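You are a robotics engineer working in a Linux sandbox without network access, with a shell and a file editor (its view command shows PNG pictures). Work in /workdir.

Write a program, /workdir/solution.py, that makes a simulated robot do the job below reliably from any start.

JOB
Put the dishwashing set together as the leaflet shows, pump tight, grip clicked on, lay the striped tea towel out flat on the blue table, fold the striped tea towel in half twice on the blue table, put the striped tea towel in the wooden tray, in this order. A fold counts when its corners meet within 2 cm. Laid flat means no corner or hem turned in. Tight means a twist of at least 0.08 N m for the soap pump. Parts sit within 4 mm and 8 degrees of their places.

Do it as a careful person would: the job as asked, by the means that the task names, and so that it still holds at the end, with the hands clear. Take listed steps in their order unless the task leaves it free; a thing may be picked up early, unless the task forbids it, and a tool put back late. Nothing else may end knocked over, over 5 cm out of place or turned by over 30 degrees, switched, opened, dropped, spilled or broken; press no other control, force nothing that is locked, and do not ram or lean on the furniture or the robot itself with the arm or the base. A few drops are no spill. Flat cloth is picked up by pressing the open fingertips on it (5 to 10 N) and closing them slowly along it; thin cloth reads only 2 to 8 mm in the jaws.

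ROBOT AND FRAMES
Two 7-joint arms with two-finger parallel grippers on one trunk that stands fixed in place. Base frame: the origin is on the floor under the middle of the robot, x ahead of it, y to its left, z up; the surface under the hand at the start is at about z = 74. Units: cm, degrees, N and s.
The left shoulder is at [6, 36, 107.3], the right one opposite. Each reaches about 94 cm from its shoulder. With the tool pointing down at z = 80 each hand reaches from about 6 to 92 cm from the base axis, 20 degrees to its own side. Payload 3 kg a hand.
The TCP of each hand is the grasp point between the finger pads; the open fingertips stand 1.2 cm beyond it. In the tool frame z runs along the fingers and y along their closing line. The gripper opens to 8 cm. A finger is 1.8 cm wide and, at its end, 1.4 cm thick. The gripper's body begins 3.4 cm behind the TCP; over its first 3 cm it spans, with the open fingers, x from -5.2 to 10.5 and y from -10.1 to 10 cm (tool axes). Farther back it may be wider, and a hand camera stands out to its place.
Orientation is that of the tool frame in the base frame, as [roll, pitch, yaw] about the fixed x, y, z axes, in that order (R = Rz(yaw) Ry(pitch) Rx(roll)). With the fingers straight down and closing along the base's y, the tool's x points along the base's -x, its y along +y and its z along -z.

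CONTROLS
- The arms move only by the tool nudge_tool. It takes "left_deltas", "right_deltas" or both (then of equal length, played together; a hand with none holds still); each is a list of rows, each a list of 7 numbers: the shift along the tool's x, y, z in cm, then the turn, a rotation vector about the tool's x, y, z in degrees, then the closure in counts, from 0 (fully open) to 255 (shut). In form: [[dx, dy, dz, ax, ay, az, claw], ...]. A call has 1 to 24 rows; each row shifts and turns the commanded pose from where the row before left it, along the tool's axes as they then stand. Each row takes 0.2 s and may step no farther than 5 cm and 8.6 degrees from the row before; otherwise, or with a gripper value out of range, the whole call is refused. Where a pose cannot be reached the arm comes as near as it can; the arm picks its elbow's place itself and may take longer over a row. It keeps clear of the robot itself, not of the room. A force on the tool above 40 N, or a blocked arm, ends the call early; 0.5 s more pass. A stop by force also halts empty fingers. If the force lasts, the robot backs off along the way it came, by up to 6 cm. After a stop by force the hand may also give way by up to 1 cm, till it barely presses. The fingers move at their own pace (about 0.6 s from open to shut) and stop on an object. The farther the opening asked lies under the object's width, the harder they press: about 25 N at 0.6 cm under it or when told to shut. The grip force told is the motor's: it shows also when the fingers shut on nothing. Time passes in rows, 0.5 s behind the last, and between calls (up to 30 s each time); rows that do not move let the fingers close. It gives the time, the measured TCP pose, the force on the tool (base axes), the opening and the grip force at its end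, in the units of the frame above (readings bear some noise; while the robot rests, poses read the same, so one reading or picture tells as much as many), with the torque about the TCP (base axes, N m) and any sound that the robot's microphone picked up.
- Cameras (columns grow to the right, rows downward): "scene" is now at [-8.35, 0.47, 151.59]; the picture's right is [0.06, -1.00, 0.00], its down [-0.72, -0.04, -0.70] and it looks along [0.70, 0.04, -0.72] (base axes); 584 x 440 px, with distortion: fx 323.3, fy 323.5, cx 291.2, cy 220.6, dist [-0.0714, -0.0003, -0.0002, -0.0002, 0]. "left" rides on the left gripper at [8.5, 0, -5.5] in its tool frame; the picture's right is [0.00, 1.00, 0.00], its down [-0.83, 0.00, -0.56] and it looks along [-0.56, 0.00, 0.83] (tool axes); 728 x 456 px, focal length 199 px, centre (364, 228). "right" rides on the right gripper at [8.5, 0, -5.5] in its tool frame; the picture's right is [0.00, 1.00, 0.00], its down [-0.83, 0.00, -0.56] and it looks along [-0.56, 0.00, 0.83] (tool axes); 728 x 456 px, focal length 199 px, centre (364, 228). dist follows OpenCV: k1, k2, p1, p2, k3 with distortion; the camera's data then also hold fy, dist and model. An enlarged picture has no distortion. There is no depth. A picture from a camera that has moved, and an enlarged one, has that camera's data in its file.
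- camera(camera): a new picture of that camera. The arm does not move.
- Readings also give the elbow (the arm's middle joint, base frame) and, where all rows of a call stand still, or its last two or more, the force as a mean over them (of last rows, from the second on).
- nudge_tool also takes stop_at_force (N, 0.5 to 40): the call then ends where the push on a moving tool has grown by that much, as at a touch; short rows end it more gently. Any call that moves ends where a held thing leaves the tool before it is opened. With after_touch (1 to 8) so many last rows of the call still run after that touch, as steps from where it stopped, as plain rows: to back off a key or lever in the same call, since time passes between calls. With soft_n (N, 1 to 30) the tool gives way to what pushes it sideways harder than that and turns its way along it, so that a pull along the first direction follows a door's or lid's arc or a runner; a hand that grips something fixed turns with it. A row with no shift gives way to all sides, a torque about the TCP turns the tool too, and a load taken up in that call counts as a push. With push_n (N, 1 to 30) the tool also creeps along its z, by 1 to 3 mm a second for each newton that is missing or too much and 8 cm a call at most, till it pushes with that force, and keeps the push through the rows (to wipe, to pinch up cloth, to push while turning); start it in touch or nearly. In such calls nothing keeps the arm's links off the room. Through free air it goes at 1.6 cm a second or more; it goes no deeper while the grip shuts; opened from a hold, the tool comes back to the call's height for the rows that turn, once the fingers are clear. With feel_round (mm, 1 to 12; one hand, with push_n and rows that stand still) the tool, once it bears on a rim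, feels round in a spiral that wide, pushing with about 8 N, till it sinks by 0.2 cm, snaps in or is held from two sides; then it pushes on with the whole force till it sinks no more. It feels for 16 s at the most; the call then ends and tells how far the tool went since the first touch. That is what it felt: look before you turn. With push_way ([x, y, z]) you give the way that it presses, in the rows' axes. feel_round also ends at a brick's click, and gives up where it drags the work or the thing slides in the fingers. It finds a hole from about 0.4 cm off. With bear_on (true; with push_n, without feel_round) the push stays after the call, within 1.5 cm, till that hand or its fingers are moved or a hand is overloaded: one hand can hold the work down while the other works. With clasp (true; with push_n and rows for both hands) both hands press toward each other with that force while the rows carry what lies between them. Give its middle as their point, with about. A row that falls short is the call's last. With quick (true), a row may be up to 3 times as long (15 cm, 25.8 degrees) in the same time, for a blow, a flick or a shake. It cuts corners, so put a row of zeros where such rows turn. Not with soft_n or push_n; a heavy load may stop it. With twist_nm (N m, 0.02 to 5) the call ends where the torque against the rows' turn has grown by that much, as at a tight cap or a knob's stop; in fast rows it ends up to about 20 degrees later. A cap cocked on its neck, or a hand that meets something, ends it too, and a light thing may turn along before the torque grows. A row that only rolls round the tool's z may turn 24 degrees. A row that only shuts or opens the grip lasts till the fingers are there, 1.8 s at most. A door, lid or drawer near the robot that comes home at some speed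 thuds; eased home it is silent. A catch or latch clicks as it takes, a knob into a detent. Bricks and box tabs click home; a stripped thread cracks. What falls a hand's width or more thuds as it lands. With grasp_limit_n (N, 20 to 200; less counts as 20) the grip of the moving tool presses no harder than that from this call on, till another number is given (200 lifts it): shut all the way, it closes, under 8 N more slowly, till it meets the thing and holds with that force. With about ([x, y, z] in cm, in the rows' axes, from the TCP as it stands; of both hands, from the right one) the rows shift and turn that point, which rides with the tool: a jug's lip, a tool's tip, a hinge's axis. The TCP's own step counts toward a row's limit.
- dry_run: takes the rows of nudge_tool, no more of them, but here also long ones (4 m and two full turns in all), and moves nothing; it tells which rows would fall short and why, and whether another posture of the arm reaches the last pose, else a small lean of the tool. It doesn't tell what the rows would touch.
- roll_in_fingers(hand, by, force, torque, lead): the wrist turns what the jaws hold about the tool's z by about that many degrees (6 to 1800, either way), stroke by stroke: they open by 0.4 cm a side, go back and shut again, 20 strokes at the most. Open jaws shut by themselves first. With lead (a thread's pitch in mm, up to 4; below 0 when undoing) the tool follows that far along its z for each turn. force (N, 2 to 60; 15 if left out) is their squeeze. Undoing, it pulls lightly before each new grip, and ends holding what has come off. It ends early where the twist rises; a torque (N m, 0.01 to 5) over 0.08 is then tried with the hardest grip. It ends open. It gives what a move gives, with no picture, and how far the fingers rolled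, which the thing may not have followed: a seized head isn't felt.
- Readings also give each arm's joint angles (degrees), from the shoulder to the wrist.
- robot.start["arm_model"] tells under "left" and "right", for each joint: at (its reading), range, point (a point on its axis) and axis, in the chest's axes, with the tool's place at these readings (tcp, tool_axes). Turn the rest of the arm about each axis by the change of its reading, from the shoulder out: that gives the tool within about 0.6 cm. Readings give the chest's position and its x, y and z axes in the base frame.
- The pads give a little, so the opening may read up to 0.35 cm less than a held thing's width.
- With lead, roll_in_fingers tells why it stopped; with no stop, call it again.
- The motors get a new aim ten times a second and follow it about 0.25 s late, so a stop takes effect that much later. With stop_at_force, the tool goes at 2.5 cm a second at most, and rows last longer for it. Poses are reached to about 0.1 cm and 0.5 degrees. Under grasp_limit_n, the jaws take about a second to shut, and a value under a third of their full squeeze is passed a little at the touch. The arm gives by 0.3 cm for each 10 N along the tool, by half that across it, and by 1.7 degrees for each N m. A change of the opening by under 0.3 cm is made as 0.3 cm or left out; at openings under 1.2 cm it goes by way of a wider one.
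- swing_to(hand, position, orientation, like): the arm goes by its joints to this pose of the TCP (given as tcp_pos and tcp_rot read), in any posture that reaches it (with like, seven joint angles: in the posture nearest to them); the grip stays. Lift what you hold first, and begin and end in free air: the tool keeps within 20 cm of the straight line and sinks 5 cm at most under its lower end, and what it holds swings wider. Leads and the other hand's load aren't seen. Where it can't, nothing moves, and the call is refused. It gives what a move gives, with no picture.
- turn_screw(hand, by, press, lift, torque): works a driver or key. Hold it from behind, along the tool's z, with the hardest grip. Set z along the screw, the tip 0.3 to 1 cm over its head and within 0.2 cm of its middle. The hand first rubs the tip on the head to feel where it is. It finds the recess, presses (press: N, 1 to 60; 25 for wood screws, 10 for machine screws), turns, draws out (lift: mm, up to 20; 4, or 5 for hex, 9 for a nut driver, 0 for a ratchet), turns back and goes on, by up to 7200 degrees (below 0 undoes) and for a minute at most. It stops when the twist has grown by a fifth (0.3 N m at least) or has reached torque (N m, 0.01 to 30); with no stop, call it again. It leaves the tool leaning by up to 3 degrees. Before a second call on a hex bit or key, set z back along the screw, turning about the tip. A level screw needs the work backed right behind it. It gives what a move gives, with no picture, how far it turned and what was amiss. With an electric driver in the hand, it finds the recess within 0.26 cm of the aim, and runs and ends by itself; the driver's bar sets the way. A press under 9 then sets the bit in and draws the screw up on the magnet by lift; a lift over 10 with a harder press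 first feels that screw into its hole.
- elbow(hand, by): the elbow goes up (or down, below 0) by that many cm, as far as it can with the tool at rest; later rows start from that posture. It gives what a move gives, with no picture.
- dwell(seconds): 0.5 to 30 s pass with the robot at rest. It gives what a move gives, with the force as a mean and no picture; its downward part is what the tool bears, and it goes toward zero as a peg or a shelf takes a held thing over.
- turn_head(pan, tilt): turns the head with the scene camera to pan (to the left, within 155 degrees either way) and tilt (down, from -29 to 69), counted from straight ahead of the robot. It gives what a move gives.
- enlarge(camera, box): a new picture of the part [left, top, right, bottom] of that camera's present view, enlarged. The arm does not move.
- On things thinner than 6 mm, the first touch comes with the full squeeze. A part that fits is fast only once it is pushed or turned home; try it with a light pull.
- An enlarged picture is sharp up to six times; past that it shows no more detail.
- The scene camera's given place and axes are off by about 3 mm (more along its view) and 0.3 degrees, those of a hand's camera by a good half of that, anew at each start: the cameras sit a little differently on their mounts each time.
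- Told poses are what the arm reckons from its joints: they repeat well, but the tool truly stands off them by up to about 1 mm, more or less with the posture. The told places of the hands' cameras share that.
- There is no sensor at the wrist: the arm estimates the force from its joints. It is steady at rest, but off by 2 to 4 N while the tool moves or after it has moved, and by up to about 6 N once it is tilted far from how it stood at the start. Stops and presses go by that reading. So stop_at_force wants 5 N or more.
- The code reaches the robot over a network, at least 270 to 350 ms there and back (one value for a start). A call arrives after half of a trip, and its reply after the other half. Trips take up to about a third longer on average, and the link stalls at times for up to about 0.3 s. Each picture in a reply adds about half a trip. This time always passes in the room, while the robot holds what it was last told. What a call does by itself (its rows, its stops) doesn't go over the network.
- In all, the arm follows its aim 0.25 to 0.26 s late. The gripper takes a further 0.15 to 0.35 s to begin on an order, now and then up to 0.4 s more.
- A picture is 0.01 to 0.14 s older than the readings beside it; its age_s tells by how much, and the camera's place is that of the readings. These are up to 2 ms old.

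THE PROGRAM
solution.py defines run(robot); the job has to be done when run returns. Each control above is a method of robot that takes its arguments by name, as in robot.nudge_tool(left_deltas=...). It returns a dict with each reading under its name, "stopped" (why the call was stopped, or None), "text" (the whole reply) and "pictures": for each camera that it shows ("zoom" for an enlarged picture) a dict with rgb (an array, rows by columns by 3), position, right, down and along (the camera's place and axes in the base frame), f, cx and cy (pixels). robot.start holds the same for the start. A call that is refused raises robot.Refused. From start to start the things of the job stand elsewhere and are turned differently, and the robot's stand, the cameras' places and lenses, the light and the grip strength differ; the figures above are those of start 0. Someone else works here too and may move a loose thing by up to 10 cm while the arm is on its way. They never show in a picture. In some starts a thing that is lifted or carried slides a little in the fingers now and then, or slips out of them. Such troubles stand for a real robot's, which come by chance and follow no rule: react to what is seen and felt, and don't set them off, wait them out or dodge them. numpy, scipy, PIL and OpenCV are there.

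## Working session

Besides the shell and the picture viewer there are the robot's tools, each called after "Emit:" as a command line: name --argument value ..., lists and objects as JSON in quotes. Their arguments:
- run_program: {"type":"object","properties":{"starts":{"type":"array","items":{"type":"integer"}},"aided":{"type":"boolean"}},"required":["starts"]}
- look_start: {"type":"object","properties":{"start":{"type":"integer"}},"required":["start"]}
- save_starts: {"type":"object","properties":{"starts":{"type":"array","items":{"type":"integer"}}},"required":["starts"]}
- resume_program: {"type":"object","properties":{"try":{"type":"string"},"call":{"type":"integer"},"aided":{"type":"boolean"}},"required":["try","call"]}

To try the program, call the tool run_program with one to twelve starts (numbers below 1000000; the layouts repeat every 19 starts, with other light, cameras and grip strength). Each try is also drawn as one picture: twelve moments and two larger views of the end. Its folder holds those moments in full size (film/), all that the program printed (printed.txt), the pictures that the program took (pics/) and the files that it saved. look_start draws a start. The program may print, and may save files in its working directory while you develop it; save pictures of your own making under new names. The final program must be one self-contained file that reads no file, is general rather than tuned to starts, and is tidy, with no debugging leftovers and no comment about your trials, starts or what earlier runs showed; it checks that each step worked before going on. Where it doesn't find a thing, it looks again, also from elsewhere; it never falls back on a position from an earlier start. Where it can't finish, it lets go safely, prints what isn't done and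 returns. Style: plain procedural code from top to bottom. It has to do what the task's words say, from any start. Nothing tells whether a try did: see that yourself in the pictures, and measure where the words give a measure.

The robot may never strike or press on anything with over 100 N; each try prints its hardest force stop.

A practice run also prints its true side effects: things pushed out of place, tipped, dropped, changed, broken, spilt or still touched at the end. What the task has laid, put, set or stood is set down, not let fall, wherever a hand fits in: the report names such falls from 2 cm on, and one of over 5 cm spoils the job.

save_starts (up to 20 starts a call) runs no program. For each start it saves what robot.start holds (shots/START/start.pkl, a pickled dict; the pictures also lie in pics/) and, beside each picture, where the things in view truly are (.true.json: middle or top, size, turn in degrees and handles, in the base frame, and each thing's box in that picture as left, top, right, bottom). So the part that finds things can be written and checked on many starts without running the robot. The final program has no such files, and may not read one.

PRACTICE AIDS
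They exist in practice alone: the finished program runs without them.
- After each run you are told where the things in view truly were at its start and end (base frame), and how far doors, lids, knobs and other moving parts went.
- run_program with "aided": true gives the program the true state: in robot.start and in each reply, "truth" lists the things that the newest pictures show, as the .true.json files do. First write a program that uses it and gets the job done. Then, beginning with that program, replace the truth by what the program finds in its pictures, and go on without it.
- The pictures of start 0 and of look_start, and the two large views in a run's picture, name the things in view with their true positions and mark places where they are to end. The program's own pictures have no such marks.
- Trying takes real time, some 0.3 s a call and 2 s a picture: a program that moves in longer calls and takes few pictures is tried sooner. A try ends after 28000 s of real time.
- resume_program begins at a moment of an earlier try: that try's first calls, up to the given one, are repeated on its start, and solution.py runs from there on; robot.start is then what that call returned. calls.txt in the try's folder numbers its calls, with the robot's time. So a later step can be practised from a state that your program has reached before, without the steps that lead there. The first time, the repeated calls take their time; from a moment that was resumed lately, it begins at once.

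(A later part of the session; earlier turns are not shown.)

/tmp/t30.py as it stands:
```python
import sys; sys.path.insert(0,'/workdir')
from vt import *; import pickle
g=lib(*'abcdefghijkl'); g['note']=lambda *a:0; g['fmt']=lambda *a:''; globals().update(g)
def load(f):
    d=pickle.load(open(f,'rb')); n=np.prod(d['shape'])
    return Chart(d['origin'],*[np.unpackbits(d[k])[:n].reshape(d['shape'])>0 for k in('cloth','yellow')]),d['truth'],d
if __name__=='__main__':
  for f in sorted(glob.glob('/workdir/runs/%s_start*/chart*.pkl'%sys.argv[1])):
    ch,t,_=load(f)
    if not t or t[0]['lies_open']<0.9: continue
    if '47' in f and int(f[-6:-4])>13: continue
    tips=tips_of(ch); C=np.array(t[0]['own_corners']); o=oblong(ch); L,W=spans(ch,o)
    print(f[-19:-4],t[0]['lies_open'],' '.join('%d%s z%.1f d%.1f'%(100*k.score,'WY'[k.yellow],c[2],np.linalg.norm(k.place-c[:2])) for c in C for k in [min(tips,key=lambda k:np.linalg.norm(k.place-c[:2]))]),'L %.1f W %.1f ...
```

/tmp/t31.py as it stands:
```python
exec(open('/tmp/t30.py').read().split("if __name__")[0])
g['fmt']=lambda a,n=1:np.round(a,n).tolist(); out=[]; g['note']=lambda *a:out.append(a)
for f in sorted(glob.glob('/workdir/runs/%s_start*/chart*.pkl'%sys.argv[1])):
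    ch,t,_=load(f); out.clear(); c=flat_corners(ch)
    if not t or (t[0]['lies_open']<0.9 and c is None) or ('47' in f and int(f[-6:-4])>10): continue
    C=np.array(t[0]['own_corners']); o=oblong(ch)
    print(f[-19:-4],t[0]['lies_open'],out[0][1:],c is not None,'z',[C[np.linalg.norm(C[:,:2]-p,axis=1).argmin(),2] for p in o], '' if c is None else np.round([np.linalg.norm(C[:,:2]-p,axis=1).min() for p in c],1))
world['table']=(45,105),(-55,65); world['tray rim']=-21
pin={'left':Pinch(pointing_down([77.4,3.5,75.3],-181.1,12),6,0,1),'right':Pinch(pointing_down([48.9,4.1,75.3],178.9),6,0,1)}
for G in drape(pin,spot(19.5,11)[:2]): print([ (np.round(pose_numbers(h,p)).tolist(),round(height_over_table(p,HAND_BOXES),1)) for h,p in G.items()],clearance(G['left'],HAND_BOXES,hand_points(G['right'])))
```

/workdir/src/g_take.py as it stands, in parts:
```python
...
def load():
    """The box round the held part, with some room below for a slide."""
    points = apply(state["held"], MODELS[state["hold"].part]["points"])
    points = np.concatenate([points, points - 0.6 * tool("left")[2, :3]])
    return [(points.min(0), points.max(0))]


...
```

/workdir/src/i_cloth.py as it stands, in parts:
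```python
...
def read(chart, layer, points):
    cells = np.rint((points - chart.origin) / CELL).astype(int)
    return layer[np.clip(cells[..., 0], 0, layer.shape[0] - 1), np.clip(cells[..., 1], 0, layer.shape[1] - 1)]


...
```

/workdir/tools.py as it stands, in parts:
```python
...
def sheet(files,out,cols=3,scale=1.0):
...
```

View /workdir/v.png

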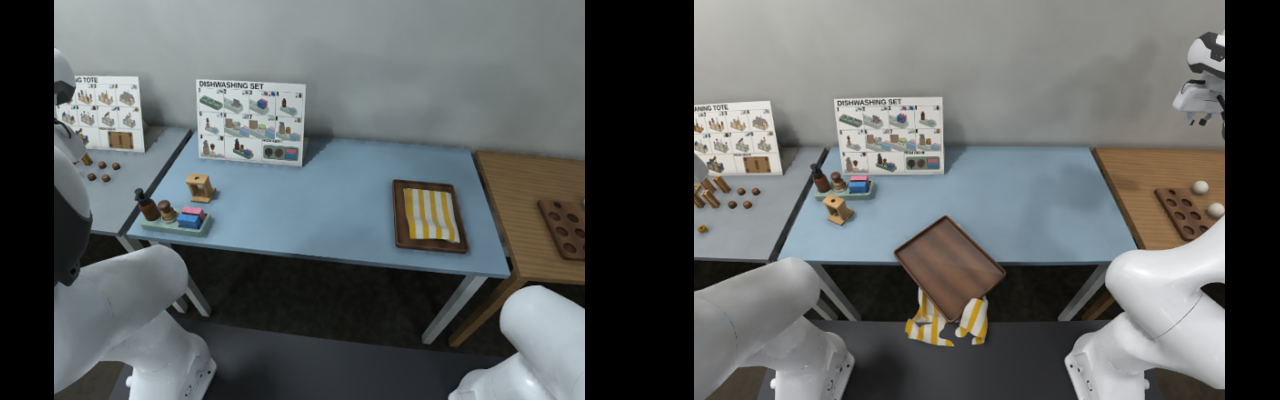

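```bash
cd /workdir; cat > /tmp/t41.py <<'E'
import re,glob,numpy as np,pickle
for d in sorted(glob.glob('/workdir/runs/067_start*')):
    L=open(d+'/log.txt').read().split('>> do_towel')[1].split('\n')
    tray=pickle.load(open(d+'/chart00.pkl','rb'))['tray']; f=round(tray[0,3]/5)*5-20; rim=tray[1,3]+11
    info={}; out=[]; sc='--'
    for l in L[1:]:
        w=l.split()
        if len(w)<2: continue
        if w[1]=='chart': n=w[2]; sc='--'; hs=[]
        if w[1]=='tip': sc=w[-1][-2:].replace('00','99')
        if w[1]=='take':
            if w[2] not in hs: info[w[2]]='t'+sc; hs.append(w[2])
            last=w[2]
        if w[1]=='pinch':
            v=[x for x in w[2:4] if x[0]!='[']
            for h,x in zip(('left','right') if len(v)==2 else [last],v): info[h]+=' '+x[1:]
        if w[1]=='span':
            s=float(w[2]); C=np.array([[float(x) for x in m.split()] for m in re.findall(r'\[([-\d. ]+)\]',l)])
            if len(C)<4: continue
            o=[]
            for h,wd in (('left',46.3),('right',46.3-s-.7)):
                D=np.linalg.norm(C-[f+16,rim+wd,113.3],axis=1); o.append((D.argmin(),D.min()))
            rel={1:'short',3:'LONG',2:'diag',0:'same'}[o[0][0]^o[1][0]]
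            out.append('%s %s L(%s)%.1f R(%s)%.1f %s S%.1f'%(d[-2:],n,info['left'],o[0][1],info['right'],o[1][1],rel,s))
        if w[1]=='covers': out[-1]+=' COV'+w[2]
    print('\n'.join(out))
E
python /tmp/t41.py | sed 's/ 0\./ ./g'
```

```text
58 #3 L(t99 .2)2.9 R(t88 .64)3.7 diag S52.2
58 #4 L(t28 .24)11.7 R(t88 .64)4.3 diag S41.1 COV0.47
58 #5 L(t46 .44)3.5 R(t88 .64)4.3 diag S47.0
58 #7 L(t88 .26)9.8 R(t96 .31)2.9 diag S50.9
58 #8 L(t99 .26)3.8 R(t96 .31)2.9 diag S53.5
58 #9 L(t62 .26)3.2 R(t96 .31)2.6 LONG S45.1
58 #11 L(t82 .42)9.0 R(t99 .26)1.6 diag S52.4
58 #12 L(t51 .2)9.1 R(t99 .26)1.9 LONG S45.5
58 #13 L(t96 .33)4.0 R(t99 .26)1.9 diag S53.8
58 #15 L(t56 .2)2.9 R(t99 .29)3.7 diag S51.4
58 #16 L(t94 .57)3.6 R(t99 .29)3.6 LONG S43.0 COV1.00
61 #3 L(t33 .31)2.5 R(t99 .17)6.8 diag S47.5
61 #4 L(t99 .42)3.2 R(t99 .17)7.0 LONG S42.2 COV1.00
62 #1 L(t53 .23)12.6 R(t85 .13 .32)4.9 diag S46.6
62 #2 L(t91 .23)3.4 R(t85 .13 .32)7.1 LONG S45.3
62 #3 L(t97 .31)3.7 R(t85 .13 .32)6.3 diag S48.3
62 #5 L(t99 .29)3.5 R(t99 .25)3.6 diag S50.8
62 #6 L(t96 .0 .58)3.4 R(t99 .25)3.5 LONG S43.0 COV0.98
63 #2 L(t75 .32)3.5 R(t92 .24)3.5 diag S51.8
63 #3 L(t95 .0 .0 .24)3.1 R(t92 .24)3.6 LONG S41.6 COV0.38
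63 #4 L(t42 .28)2.4 R(t92 .24)3.5 diag S46.4
63 #6 L(t96 .0 .24)4.1 R(t97 .16)6.6 diag S51.9
63 #7 L(t97 .24)3.5 R(t97 .16)6.4 LONG S43.2 COV1.00
63 #11 L(t94 .32)4.8 R(t88 .16)8.2 LONG S45.3
63 #12 L(t79 .0 .24)4.3 R(t88 .16)7.3 diag S50.2
63 #13 L(t97 .28)5.4 R(t88 .16)9.3 LONG S45.2
63 #15 L(t91 .0 .12 .16)1.4 R(t99 .32)3.0 LONG S46.3
66 #2 L(t82 .67)12.5 R(t99 .25)3.9 diag S47.9
66 #3 L(t99 .0 .25)3.4 R(t99 .25)3.8 diag S52.3
66 #4 L(t36 .28)3.2 R(t99 .25)3.9 diag S43.5 COV0.60
66 #6 L(t87 .57)4.0 R(t97 .64)3.5 diag S51.2
66 #7 L(t36 .6)3.2 R(t97 .64)3.2 diag S42.2 COV0.54
66 #8 L(t47 .69)6.7 R(t97 .64)3.2 diag S42.3 COV0.61
66 #14 L(t96 .69)3.5 R(t81 .28)3.7 diag S51.3
66 #15 L(t34 .22)5.6 R(t81 .28)3.5 diag S44.4 COV0.51
66 #16 L(t78 .69)3.5 R(t81 .28)3.4 diag S49.2
67 #1 L(t83 .26)12.8 R(t72 .7)9.5 diag S43.8 COV0.41
67 #2 L(t68 .59)3.3 R(t72 .7)9.2 diag S47.8
67 #5 L(t32 .78)9.1 R(t90 .31)2.8 diag S32.9
67 #6 L(t85 .56)3.4 R(t90 .31)2.8 LONG S41.1
68 #5 L(t92 .31)1.6 R(t99 .21)7.3 diag S49.6
68 #6 L(t67 .57)2.1 R(t99 .21)7.0 diag S49.6
68 #7 L(t97 .18)6.1 R(t99 .21)6.5 LONG S43.3 COV1.00
68 #11 L(t99 .47)3.0 R(t99 .23)2.7 diag S50.9
68 #12 L(t97 .26)2.9 R(t99 .23)2.9 diag S51.4
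68 #13 L(t99 .23)5.5 R(t99 .23)4.3 LONG S41.2 COV1.00
71 #2 L(t99 .3)3.5 R(t79 .27)1.4 diag S49.4
71 #3 L(t46 .08)4.4 R(t79 .27)1.7 diag S43.9 COV0.04
71 #4 L(t45 .27)3.5 R(t79 .27)3.6 diag S47.4
71 #10 L(t64 .27)3.3 R(t75 .39)3.0 diag S54.0
71 #11 L(t92 .3)2.8 R(t75 .39)3.4 LONG S44.4 COV1.00
72 #2 L(t78 .23)12.6 R(t97 .0 .29)4.0 diag S44.1 COV0.66
72 #3 L(t83 .26)4.9 R(t97 .0 .29)4.0 diag S52.7
72 #4 L(t61 .16)2.2 R(t97 .0 .29)3.9 diag S52.6
72 #6 L(t92 .23)3.5 R(t97 .32)3.0 diag S51.6
72 #7 L(t29 .11 .21)3.4 R(t97 .32)2.9 diag S49.9
72 #8 L(t37 .53)5.1 R(t97 .32)2.9 diag S47.2
72 #10 L(t99 .3)3.6 R(t91 .63)14.5 diag S42.4 COV0.61
72 #11 L(t89 .26)3.3 R(t91 .63)14.7 LONG S36.3
72 #12 L(t99 .4)3.4 R(t91 .63)14.8 diag S41.3 COV0.40
72 #13 L(t-- .24)3.8 R(t-- .53)4.2 LONG S44.5 COV1.00
73 #2 L(t72 .28)4.6 R(t99 .22)5.2 LONG S45.4
73 #3 L(t35 .67)4.3 R(t99 .22)5.2 LONG S41.4 COV0.32
73 #4 L(t91 .2)8.9 R(t99 .22)5.4 diag S48.7
73 #6 L(t29 .25)1.0 R(t99 .28)3.6 LONG S39.5
73 #7 L(t60 .28)7.0 R(t99 .28)3.0 diag S49.9
73 #8 L(t97 .25)2.8 R(t99 .28)3.2 LONG S43.1 COV1.00
73 #9 L(t-- .28)3.3 R(t-- .2)5.3 LONG S43.8 COV1.00
73 #10 L(t-- .25)3.6 R(t-- .0 .25)5.3 LONG S43.8 COV1.00
73 #11 L(t-- .25)3.4 R(t-- .0 .2)4.6 LONG S44.2 COV0.94
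73 #12 L(t-- .25)3.3 R(t-- .17)6.5 LONG S43.9 COV1.00
73 #13 L(t-- .25)3.5 R(t-- .2)6.6 LONG S43.9 COV1.00
73 #14 L(t-- .25)3.5 R(t-- .25)4.7 LONG S44.1 COV1.00
73 #15 L(t-- .25)3.4 R(t-- .25)4.3 LONG S43.3 COV1.00
74 #3 L(t-- .63)5.6 R(t-- .81)1.6 diag S53.2 COV0.42
74 #7 L(t61 .26)6.6 R(t74 .74)3.6 LONG S43.3 COV0.66
74 #8 L(t75 .78)3.1 R(t74 .74)3.5 LONG S44.5 COV0.57
74 #9 L(t99 .7)4.6 R(t74 .74)3.5 diag S49.4
74 #11 L(t50 .15)10.3 R(t73 .78)1.2 diag S46.6
74 #12 L(t69 .55)3.4 R(t73 .78)1.4 diag S53.7
74 #15 L(t52 .67)26.6 R(t85 .59)12.7 short S43.7
75 #3 L(t99 .3)3.8 R(t97 .25)5.9 diag S47.9
75 #4 L(t99 .29)3.5 R(t97 .25)2.8 LONG S42.4 COV1.00
75 #6 L(t65 .21)4.8 R(t93 .16)4.5 diag S51.6
75 #7 L(t80 .37)2.9 R(t93 .16)4.0 diag S49.3
75 #8 L(t88 .2)7.9 R(t93 .16)4.1 diag S48.1
75 #9 L(t-- .29)2.6 R(t-- .18)4.6 LONG S42.8 COV1.00
75 #12 L(t39 .72)5.3 R(t97 .2)19.0 short S29.5
75 #15 L(t58 .28)3.6 R(t97 .29)3.5 diag S52.8
75 #16 L(t94 .28)2.8 R(t97 .29)3.5 LONG S42.9 COV1.00
```

```bash
cd /workdir; python /tmp/t31.py 067 | cut -c1-200; grep -h "folded" runs/067_start{61,62,63,68,72,75}/log.txt | cut -c1-200; python - <<'E'
from tools import *
sheet(['runs/067_start%s/chart%02d.jpg'%a for a in ((73,9),(73,10),(73,14),(75,5),(68,9),(75,11))],'v.png',3,1.0)
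E
grep -h "chart #9 \|chart #11 " runs/067_start{68,75}/log.txt | cut -c1-160
```

```text
start58/chart17 1.0 ([0.3, 0.6, 0.4, 0.4], '45.0 32.0') True z [np.float64(75.0), np.float64(75.5), np.float64(74.1), np.float64(74.1)] [1.8 1.8 0.1 0.4]
start61/chart05 1.0 ([0.1, 0.5, 0.5, 0.1], '44.7 31.3') True z [np.float64(74.1), np.float64(74.1), np.float64(74.1), np.float64(74.5)] [0.3 0.6 0.8 0.1]
start62/chart07 1.0 ([0.1, 0.1, 0.1, 0.3], '45.2 31.8') True z [np.float64(75.4), np.float64(74.1), np.float64(74.5), np.float64(74.1)] [1.  0.2 0.4 0.4]
start63/chart08 1.0 ([0.4, 0.3, 0.1, 0.5], '44.6 31.8') True z [np.float64(75.7), np.float64(74.1), np.float64(74.2), np.float64(74.1)] [1.7 0.4 0.1 0.4]
start68/chart08 1.0 ([0.5, 0.6, 0.0, 0.8], '45.0 31.7') True z [np.float64(74.1), np.float64(74.1), np.float64(74.8), np.float64(74.1)] [0.8 0.9 0.5 0.7]
start68/chart14 1.0 ([0.6, 0.6, 0.2, 0.3], '45.0 31.6') True z [np.float64(74.1), np.float64(74.1), np.float64(74.4), np.float64(75.3)] [0.7 0.7 0.4 1. ]
start71/chart12 1.0 ([0.1, 0.2, 0.0, 0.1], '45.0 31.4') True z [np.float64(74.1), np.float64(74.1), np.float64(74.1), np.float64(74.1)] [0.1 0.1 0.3 0.8]
start71/chart13 1.0 ([0.3, 0.2, 0.1, 0.1], '44.6 31.2') True z [np.float64(74.1), np.float64(74.1), np.float64(74.1), np.float64(74.1)] [0.1 0.2 0.2 0.7]
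start71/chart14 1.0 ([0.2, 0.1, 0.1, 0.1], '44.6 31.2') True z [np.float64(74.1), np.float64(74.1), np.float64(74.1), np.float64(74.1)] [0.1 0.2 0.1 0.6]
start71/chart15 1.0 ([0.2, 0.1, 0.1, 0.1], '44.6 31.2') True z [np.float64(74.1), np.float64(74.1), np.float64(74.1), np.float64(74.1)] [0.1 0.2 0.1 0.6]
start71/chart16 1.0 ([0.2, 0.2, 0.1, 0.1], '44.6 31.2') True z [np.float64(74.1), np.float64(74.1), np.float64(74.1), np.float64(74.1)] [0.1 0.2 0.1 0.6]
start71/chart17 1.0 ([0.2, 0.2, 0.1, 0.1], '44.6 31.4') True z [np.float64(74.1), np.float64(74.1), np.float64(74.1), np.float64(74.1)] [0.1 0.1 0.1 0.6]
start71/chart18 1.0 ([0.1, 0.2, 0.1, 0.1], '44.6 31.2') True z [np.float64(74.1), np.float64(74.1), np.float64(74.1), np.float64(74.1)] [0.1 0.2 0.1 0.6]
start71/chart19 1.0 ([0.0, 0.2, 0.1, 0.1], '44.6 31.2') True z [np.float64(74.1), np.float64(74.1), np.float64(74.1), np.float64(74.1)] [0.2 0.2 0.2 0.6]
start72/chart14 1.0 ([0.1, 0.3, 0.4, 0.2], '44.8 31.6') True z [np.float64(74.1), np.float64(74.5), np.float64(74.1), np.float64(74.1)] [0.6 0.7 0.9 0.5]
start73/chart09 0.99 ([0.2, 1.8, 0.6, 0.3], '41.9 28.2') False z [np.float64(74.7), np.float64(74.1), np.float64(74.1), np.float64(74.1)] 
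start73/chart10 0.98 ([0.4, 0.4, 0.2, 2.3], '42.0 28.4') False z [np.float64(74.1), np.float64(74.1), np.float64(74.6), np.float64(74.1)] 
start73/chart11 1.0 ([0.1, 2.1, 0.4, 0.4], '42.0 28.2') False z [np.float64(74.7), np.float64(74.1), np.float64(74.1), np.float64(74.1)] 
start73/chart12 1.0 ([0.3, 1.7, 0.3, 0.4], '44.6 31.2') False z [np.float64(74.7), np.float64(74.1), np.float64(74.1), np.float64(74.1)] 
start73/chart13 1.0 ([0.3, 0.3, 0.3, 1.7], '45.0 31.4') False z [np.float64(74.1), np.float64(74.1), np.float64(74.7), np.float64(74.1)] 
start73/chart14 1.0 ([0.1, 1.7, 0.3, 0.2], '44.8 31.6') False z [np.float64(74.7), np.float64(74.1), np.float64(74.1), np.float64(74.1)] 
start73/chart15 1.0 ([0.4, 0.3, 0.2, 1.7], '44.8 31.2') False z [np.float64(74.1), np.float64(74.1), np.float64(74.7), np.float64(74.1)] 
start75/chart05 1.0 ([1.8, 0.0, 0.2, 0.1], '41.6 29.3') False z [np.float64(74.1), np.float64(74.1), np.float64(74.6), np.float64(73.3)] 
start75/chart10 1.0 ([0.1, 0.4, 0.2, 0.1], '45.0 31.8') True z [np.float64(75.2), np.float64(74.1), np.float64(74.1), np.float64(74.1)] [0.5 0.4 0.1 0.2]
start75/chart17 1.0 ([0.6, 0.5, 0.2, 0.0], '45.0 32.0') True z [np.float64(74.1), np.float64(74.1), np.float64(75.5), np.float64(74.1)] [0.4 0.6 0.8 0.1]
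[([77.0, 4.0, 98.0, -181.0, 12.0, -0.0], np.float64(26.8)), ([49.0, 4.0, 98.0, 179.0, 0.0, -0.0], np.float64(27.2))] 3.0
[([79.0, 18.0, 98.0, -180.0, 12.0, -0.0], np.float64(26.8)), ([50.0, 18.0, 98.0, 180.0, -0.0, -0.0], np.float64(27.2))] 3.0
[([79.0, 8.0, 92.0, -180.0, 12.0, -0.0], np.float64(21.3)), ([50.0, 8.0, 92.0, 180.0, -0.0, -0.0], np.float64(21.7))] 3.0
[([79.0, -7.0, 78.0, -175.0, 32.0, -14.0], np.float64(3.6)), ([50.0, -7.0, 78.0, 180.0, -0.0, -0.0], np.float64(7.2))] 2.782955630375199
[([79.0, -10.0, 76.0, -174.0, 33.0, -16.0], np.float64(1.7)), ([50.0, -10.0, 76.0, 180.0, -0.0, -0.0], np.float64(5.7))] 2.278971548276307
 931.3 folded [23.3 32.2] [22.8 23.0 23.2 22.6 22.8 23.0 22.6 22.8 23.0 22.6 23.4 23.0] [31.4 31.4 31.6 31.8 31.8 31.8 31.8 31.6 31.6 31.8 32.0 32.2]
1011.9 folded [23.2 16.4] [23.0 23.0 22.8 22.8 23.0 23.2 22.8 23.0 23.2 23.0 23.0 23.2] [16.6 16.6 16.6 16.6 16.6 16.6 16.6 16.4 16.4 16.4 16.2 16.0]
1073.9 folded [22.5 16.7] [22.0 22.2 22.4 22.2 22.0 22.0 22.0 22.2 22.4 22.0 22.2 22.2] [16.8 16.7 16.6 16.4 16.4 16.3 16.0 16.0 16.0 16.0 16.0 15.4]
 968.9 folded [23.4 32.2] [23.2 23.2 23.2 22.8 22.8 23.0 22.8 23.0 23.2 22.8 23.2 23.2] [32.4 32.0 32.0 32.0 32.0 32.0 32.0 32.0 32.0 31.8 31.8 32.0]
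1053.7 folded [23.0 16.5] [22.6 22.7 22.2 22.0 22.5 22.4 22.4 22.7 22.9 22.6 22.9 23.1] [16.7 16.3 16.5 16.3 16.3 16.0 16.2 16.4 16.2 16.2 16.2 16.2]
1115.7 folded [23.4 16.5] [22.5 22.4 22.3 22.5 22.5 22.7 22.7 23.0 23.1 23.1 23.3 22.9] [16.5 16.2 16.1 16.1 15.9 15.9 15.6 15.5 15.3 15.3 14.9 14.6]
1054.4 folded [23.0 32.2] [23.2 23.2 22.8 22.8 23.2 22.8 23.0 23.0 22.8 23.0 23.0 22.6] [32.2 32.2 32.2 32.2 32.2 32.2 32.2 32.2 32.2 32.0 32.0 32.2]
1161.7 folded [23.8 17.4] [23.0 24.0 23.8 23.6 23.6 23.2 23.0 23.0 22.8 22.6 21.8 22.2] [16.0 16.2 16.4 16.6 16.6 16.8 16.8 17.0 17.4 17.4 17.4 17.4]
1161.7 folded [23.8 17.4] [23.0 24.0 23.8 23.6 23.6 23.2 23.0 23.0 22.8 22.6 21.8 22.2] [16.0 16.2 16.4 16.6 16.6 16.8 16.8 17.0 17.4 17.4 17.4 17.4]
1054.2 folded [23.0 33.5] [21.0 22.4 22.6 22.4 22.2 22.4 22.6 22.4 22.6 23.0 23.2 23.0] [31.4 33.6 33.6 33.4 33.2 33.0 33.0 32.8 32.8 32.6 32.2 31.8]
1393.1 folded [23.2 32.6] [23.0 23.0 23.0 23.2 23.2 22.8 23.2 22.8 22.8 23.0 22.8 22.8] [32.2 31.8 31.8 31.8 32.0 31.8 31.8 31.8 32.0 32.0 31.8 31.6]
1480.9 folded [23.2 32.4] [23.0 22.8 22.6 23.0 23.0 22.8 23.0 22.6 22.6 23.0 22.8 23.2] [32.0 32.0 32.0 32.0 32.0 32.0 32.0 32.2 32.2 32.0 32.0 32.4]
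1225.0 folded [23.6 34.0] [21.4 23.0 23.0 23.0 22.8 22.8 22.8 22.8 22.8 23.0 23.2 22.2] [31.2 34.0 34.1 33.8 33.6 33.2 33.0 32.6 32.4 32.4 32.2 32.1]
1054.2 chart #9 area 0.53 [71.6 12.8 74.1] [40.4 15.5 75.0] [38.4 14.9 74.1] [69.0 14.7 74.9] open 0.51 top 75.6 D 33.27
1151.0 chart #11 area 0.42 [46.2 -4.2 74.1] [56.8 3.2 74.1] [51.3 -16.5 75.5] [49.3 -36.7 79.8] open 0.38 top 83.3 D 41.00
1073.8 chart #9 area 0.53 [57.3 2.0 74.1] [48.5 12.7 75.1] [64.1 -20.9 74.2] [42.5 -27.1 77.0] open 0.54 top 77.6 D 40.29
1225.0 chart #11 area 0.54 [76.6 12.5 74.1] [45.2 15.8 74.1] [42.4 14.9 74.1] [74.1 15.4 74.1] open 0.53 top 75.9 D 34.28
```

View /workdir/v.png

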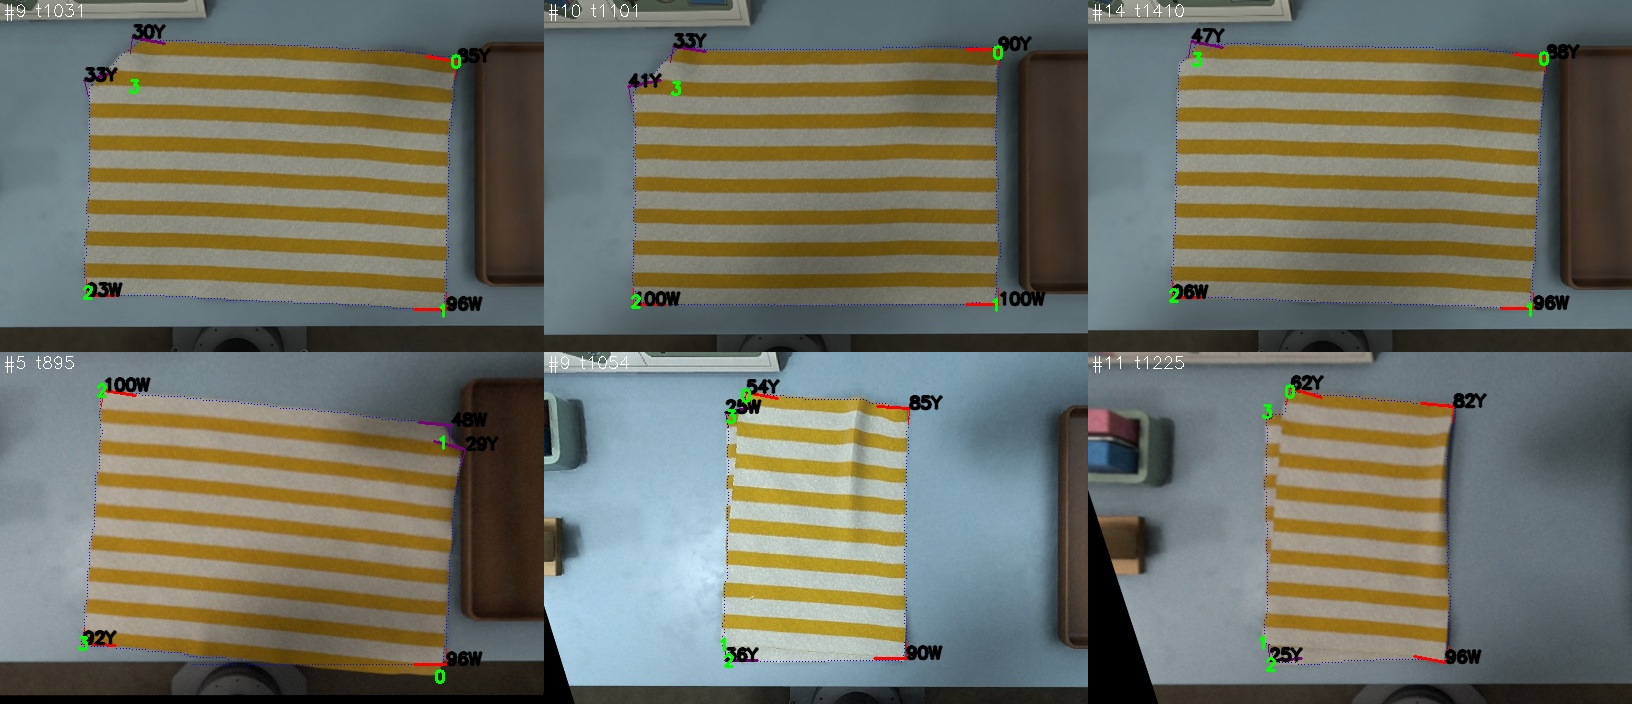

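```bash
cd /workdir; for s in 61 62 63 68 72 75 71; do awk '/>> fold_across/{f=1;n++} f&&n<3{print} /folded|SETBACK/{f=0}' runs/067_start$s/log.txt | grep -v "trial\|way\|REAL\|>>\|folded\| flat\|released\|pinch" | sed "s/^/$s/; s/ open.*//; s/\(fold plan [^]]*] [^]]*]\).*/\1/" | cut -c1-150; done; grep "trial" runs/067_start71/log.txt | sed -n 1,40p | cut -c1-200 | sort -k3 | uniq -c -f2 | head
```

```text
61 852.4 fold plan -0.00 ['left', 'right'] [73 -0]
61 852.4 take left [72.1 9.5 75.3 -183.5 0.0 -0.0] -0.0 6
61 852.4 take right [43.9 11.2 75.3 176.5 0.0 -0.0] -0.0 6
61 884.6 pressed l z75.30 F9.3 r z75.40 F7.5
61 889.8    ! nudge_tool stopped in row 7 (left hand): the held thing left the tool; the commanded pose is now the measured one []
61 919.5    ! nudge_tool  ['right hand out of reach, approached as far as the arm can: row 3 (row 3: the arm would meet the other arm; short by 2.9 cm
61 931.3 chart #6 area 0.52 [43.8 20.5 74.3] [74.7 20.2 74.3] [75.1 20.2 74.1] [43.4 20.3 74.1]
62 892.7 fold plan 0.00 ['left', 'right'] [63 -10]
62 892.7 take left [62.0 -0.8 75.3 -178.4 0.0 -0.0] -0.0 6
62 892.7 take right [33.3 -1.6 75.3 181.6 0.0 -0.0] -0.0 6
62 925.2 pressed l z75.40 F7.4 r z75.41 F8.0
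62 968.9 chart #8 area 0.53 [32.5 10.3 74.1] [64.1 10.8 74.1] [64.9 11.1 74.2] [33.2 10.7 74.6]
63 970.5 fold plan 0.00 ['left', 'right'] [69 -5]
63 970.5 take left [68.6 -6.1 75.3 -180.2 0.0 -0.0] -0.0 6
63 970.5 take right [39.9 -6.0 75.3 179.8 0.0 -0.0] -0.0 6
631002.5 pressed l z75.41 F7.8 r z75.36 F6.4
631054.4 chart #9 area 0.53 [70.2 15.6 74.1] [38.7 15.8 74.4] [38.1 15.1 74.1] [67.7 13.5 74.1]
68 970.6 fold plan -0.00 ['left', 'right'] [69 -5]
68 970.6 take left [67.6 -1.8 75.3 -183.2 -0.0 -0.0] -0.0 6
68 970.6 take right [39.0 -0.2 75.3 176.8 -0.0 -0.0] -0.0 6
681005.1 pressed l z75.39 F7.5 r z75.40 F7.7
681054.2 chart #9 area 0.53 [71.6 12.8 74.1] [40.4 15.5 75.0] [38.4 14.9 74.1] [69.0 14.7 74.9]
681313.5 fold plan 0.00 ['left', 'right'] [69 -5]
681313.5 take left [68.4 -0.3 75.3 -180.1 -0.0 -0.0] -0.0 6
681313.5 take right [39.5 -0.2 75.3 179.9 -0.0 -0.0] -0.0 6
681347.2 pressed l z75.37 F7.2 r z75.38 F7.9
681393.1 chart #15 area 0.53 [38.3 15.3 74.5] [69.6 15.6 74.1] [69.8 15.1 74.1] [40.2 13.0 74.1]
721391.2 fold plan -0.00 ['left', 'right'] [69 -5]
721391.2 take left [68.5 -1.4 75.3 -178.3 0.0 -0.0] -0.0 6
721391.2 take right [39.7 -2.3 75.3 181.7 0.0 -0.0] -0.0 6
721429.0 pressed l z75.45 F7.0 r z75.39 F14.0
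721468.9    ! nudge_tool  ['right hand out of reach, approached as far as the arm can: row 3 (row 3: the arm would meet the other arm; short by 0.4 cm
721480.9 chart #15 area 0.53 [70.0 14.8 74.1] [38.4 14.8 74.1] [38.0 15.5 74.2] [69.5 15.4 74.1]
751148.1 fold plan 0.05 ['left', 'right'] [74 -5]
751148.1 take left [72.0 -5.9 75.3 -180.2 9.0 -0.0] -0.0 6
751148.1 take right [43.0 -5.8 75.3 179.8 12.0 -0.0] -0.0 6
751181.6 pressed l z75.51 F8.5 r z75.52 F13.3
751213.5    ! nudge_tool  ['right hand out of reach, approached as far as the arm can: row 2 (row 2: the arm would meet the other arm; short by 2.2 cm
751214.7    ! nudge_tool  ['right hand out of reach, approached as far as the arm can: row 2 (row 2: the arm would meet the other arm; short by 0.6 cm
751225.0 chart #11 area 0.54 [76.6 12.5 74.1] [45.2 15.8 74.1] [42.4 14.9 74.1] [74.1 15.4 74.1]
751488.7 fold plan 0.04 ['left', 'right'] [74 -5]
751488.7 take left [72.8 -5.1 75.3 -176.5 12.0 -0.0] -0.0 6
751488.7 take right [43.9 -6.9 75.3 183.5 12.0 -0.0] -0.0 6
751522.4 pressed l z75.53 F7.8 r z75.54 F8.6
751552.5    ! nudge_tool  ['right hand out of reach, approached as far as the arm can: row 2 (row 2: the arm would meet the other arm; short by 2.0 cm
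751553.7    ! nudge_tool  ['right hand out of reach, approached as far as the arm can: row 2 (row 2: the arm would meet the other arm; short by 0.4 cm
751562.7 TIMEOUT
711190.4 fold plan 0.01 ['left', 'right'] [58 -10]
711190.4 take left [54.6 5.2 75.3 -180.0 9.0 -0.0] -0.0 6
711190.4 take right [26.3 5.2 75.3 180.0 -0.0 -0.0] -0.0 6
711215.9    ! nudge_tool  ['right hand out of reach, approached as far as the arm can: row 1 (row 1: the arm would meet the other arm; short by 1.1 cm
711215.9 SETBACK the right hand fell short
711251.0 fold plan 0.01 ['left', 'right'] [58 -5]
711251.0 take left [54.6 5.1 75.3 -180.0 9.0 -0.0] -0.0 6
711251.0 take right [26.3 5.1 75.3 180.0 0.0 -0.0] -0.0 6
711276.6    ! nudge_tool  ['right hand out of reach, approached as far as the arm can: row 1 (row 1: the arm would meet the other arm; short by 1.9 cm
711276.6 SETBACK the right hand fell short
     40   32.4 trial every row is in reach
```

```bash
cd /workdir; for s in 61 62 63 68 72; do awk '/>> fold_along/{f=1} f{print} /folded/{f=0}' runs/067_start$s/log.txt | grep "ridge 2\|released\|layers -3.5 17" | sed "s/^/$s/; s/ open.*D/ D/" | cut -c1-170; done; grep -h -A12 "fold_across" runs/0[56]*_start*/log.txt | grep "   at" | head -8 | cut -c1-150
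```

```text
61 970.3 ridge 2 0.56 0.42 z76.08 [45.7 18.6 74.3] [72.8 18.4 74.3] [73.3 18.4 74.1] [45.3 18.5 74.1] D 28.00
61 978.5 layers -3.5 17 0.56 0.42 [33.1 30.1 77.7] [35.4 29.9 77.7] [35.4 29.9 76.5] [33.9 30.0 76.9] D 2.60
61 993.2 released ('left', 'right') {'wipe': (4.5, 0)} [50.6 30.4 74.7] [51.3 30.2 74.1] [49.7 30.0 74.1] [49.6 30.1 74.3] D 1.71
621007.4 ridge 2 0.49 0.4 z76.25 [35.4 9.0 74.1] [62.8 8.6 74.1] [63.0 9.0 74.3] [36.7 9.4 74.6] D 27.60
621015.8 layers -3.5 17 0.43 0.4 [22.9 20.1 76.9] [23.9 20.0 76.8] [24.9 20.9 77.1] [22.8 20.4 78.5] D 2.57
621035.3 released ('left', 'right') {'wipe': (4.5, 0)} [40.7 20.9 74.9] [40.8 20.8 74.7] [41.8 21.3 74.1] [41.8 21.0 75.0] D 1.42
631100.2 ridge 2 0.28 0.48 z75.87 [67.8 13.6 74.1] [40.2 12.2 74.4] [38.7 10.9 74.1] [66.4 11.4 74.1] D 29.22
631118.1 ridge 2 0.6 0.48 z76.18 [66.5 13.7 74.1] [41.9 12.4 74.4] [40.1 11.5 74.1] [65.6 11.5 74.1] D 26.49
631126.3 layers -3.5 17 0.32 0.48 [31.2 14.6 78.6] [28.7 12.4 78.7] [28.7 12.3 76.8] [29.1 12.0 77.9] D 3.84
631141.7 released ('left', 'right') {'wipe': (4.5, 0)} [47.6 15.3 74.1] [47.2 13.8 75.4] [45.8 13.2 76.4] [46.5 12.6 75.4] D 3.60
681436.0 ridge 2 0.6 0.49 z76.12 [40.0 13.3 74.5] [67.5 13.6 74.1] [67.8 13.2 74.1] [41.9 11.2 74.1] D 27.80
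681444.3 layers -3.5 17 0.6 0.49 [28.6 19.6 77.3] [31.2 19.9 77.5] [30.8 19.6 76.6] [30.7 19.0 76.7] D 2.62
681460.6 released ('left', 'right') {'wipe': (4.5, 0)} [46.5 20.1 75.4] [47.2 20.5 74.3] [46.0 20.1 74.2] [45.7 20.0 74.3] D 1.58
721521.3 ridge 2 0.24 0.36 z76.14 [69.2 12.3 74.1] [39.3 12.7 74.1] [39.6 13.5 74.1] [67.6 13.4 74.1] D 29.90
```

```bash
cd /workdir; python - <<'E'
from tools import *
import glob
F=[]
for s in (61,62,68,63,72): F+=sorted(glob.glob('runs/067_start%d/snap*.jpg'%s))[:3]
F+=sorted(glob.glob('runs/067_start63/snap*.jpg'))[3:6]
sheet(F,'v.png',6,.62)
E
for s in 61 62 68 63 72; do awk '/>> fold_along/{f=1} f{print} /layers/{f=0}' runs/067_start$s/log.txt | grep "middle\|take\|pinch\|ridge [01]" | sed "s/^/$s/; s/ open.*//" | cut -c1-150; done
```

```text
61 937.2 middle [59.46 17.77] -0.02
61 937.2 middle [59.33 -0.09] 0.16
61 937.2 take right [59.2 -0.1 75.3 89.6 -0.0 -0.0] -0.0 7.0
61 951.1 pinch 0.76 [43.9 18.8 74.3] [74.7 19.1 74.3] [75.2 19.0 74.1] [43.6 18.7 74.1]
61 963.1 ridge 0 5.38 0.42 z75.47 [44.4 18.1 74.3] [74.1 17.7 74.3] [74.6 17.6 74.1] [44.0 18.0 74.1]
61 968.4 ridge 1 2.86 0.42 z76.07 [45.7 18.6 74.3] [73.0 18.2 74.3] [73.5 18.1 74.1] [45.3 18.5 74.1]
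62 976.5 middle [48.72 8.29] 0.35
62 976.5 middle [48.59 -9.69] 0.18
62 976.5 take right [48.5 -9.7 75.3 89.6 -0.0 -0.0] -0.0 7.0
62 989.3 pinch 0.4 [32.5 9.0 74.1] [64.0 9.6 74.1] [64.8 9.8 74.2] [33.3 9.4 74.6]
621000.9 ridge 0 5.36 0.4 z75.53 [33.2 7.9 74.1] [63.4 8.3 74.1] [64.2 8.4 74.2] [34.0 8.3 74.6]
621005.4 ridge 1 2.72 0.4 z76.15 [34.4 8.6 74.1] [63.3 8.3 74.1] [63.7 8.6 74.2] [35.3 9.1 74.6]
681402.2 middle [54.33 12.88] -0.08
681402.2 middle [54.33 -4.92] 0.06
681402.2 take right [54.1 -4.9 75.3 90.0 -0.0 -0.0] -0.0 7.0
681418.4 pinch 0.49 [38.5 13.7 74.4] [69.5 14.3 74.1] [69.7 13.9 74.1] [40.5 11.6 74.1]
681429.5 ridge 0 5.36 0.49 z75.54 [38.9 12.9 74.6] [69.0 12.9 74.1] [69.1 12.4 74.1] [40.9 10.9 74.1]
681433.9 ridge 1 2.78 0.49 z76.04 [40.0 13.3 74.6] [67.8 13.5 74.1] [68.0 13.0 74.1] [41.9 11.2 74.1]
631062.8 middle [54.19 12.74] 0.13
631062.8 middle [54.19 -4.86] -0.08
631062.8 take right [53.9 -4.9 75.3 90.0 -0.0 -0.0] -0.0 7.0
631077.6 pinch 0.48 [69.7 14.1 74.1] [38.5 12.1 74.3] [37.9 11.4 74.1] [67.2 12.3 74.1]
631089.3 ridge 0 5.36 0.48 z75.52 [69.4 12.9 74.1] [38.6 11.3 74.4] [38.1 10.6 74.1] [66.8 11.3 74.1]
631093.8 ridge 1 2.8 0.48 z75.87 [68.3 13.3 74.1] [39.7 11.8 74.3] [38.6 10.9 74.1] [66.4 11.4 74.1]
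631111.7 ridge 0 5.4 0.48 z75.47 [68.7 12.9 74.1] [39.1 11.3 74.3] [38.0 10.3 74.1] [66.9 11.1 74.1]
631115.7 ridge 1 2.72 0.48 z75.83 [68.1 13.0 74.1] [40.4 11.9 74.3] [39.3 11.0 74.1] [66.4 11.1 74.1]
721489.9 middle [54.67 12.39] -0.64
721489.9 middle [54.67 -5.41] -0.35
721489.9 take right [54.1 -5.4 75.3 90.0 -0.0 -0.0] -0.0 7.0
721504.0 pinch 0.38 [70.0 13.3 74.1] [38.5 13.3 74.1] [38.0 13.7 74.2] [69.6 13.8 74.1]
721515.4 ridge 0 5.35 0.36 z75.57 [69.8 12.1 74.1] [38.7 12.6 74.1] [38.2 13.0 74.2] [69.4 12.7 74.1]
721519.2 ridge 1 2.86 0.36 z76.12 [69.5 12.2 74.1] [39.4 12.8 74.1] [39.4 13.4 74.1] [68.5 13.1 74.1]
```

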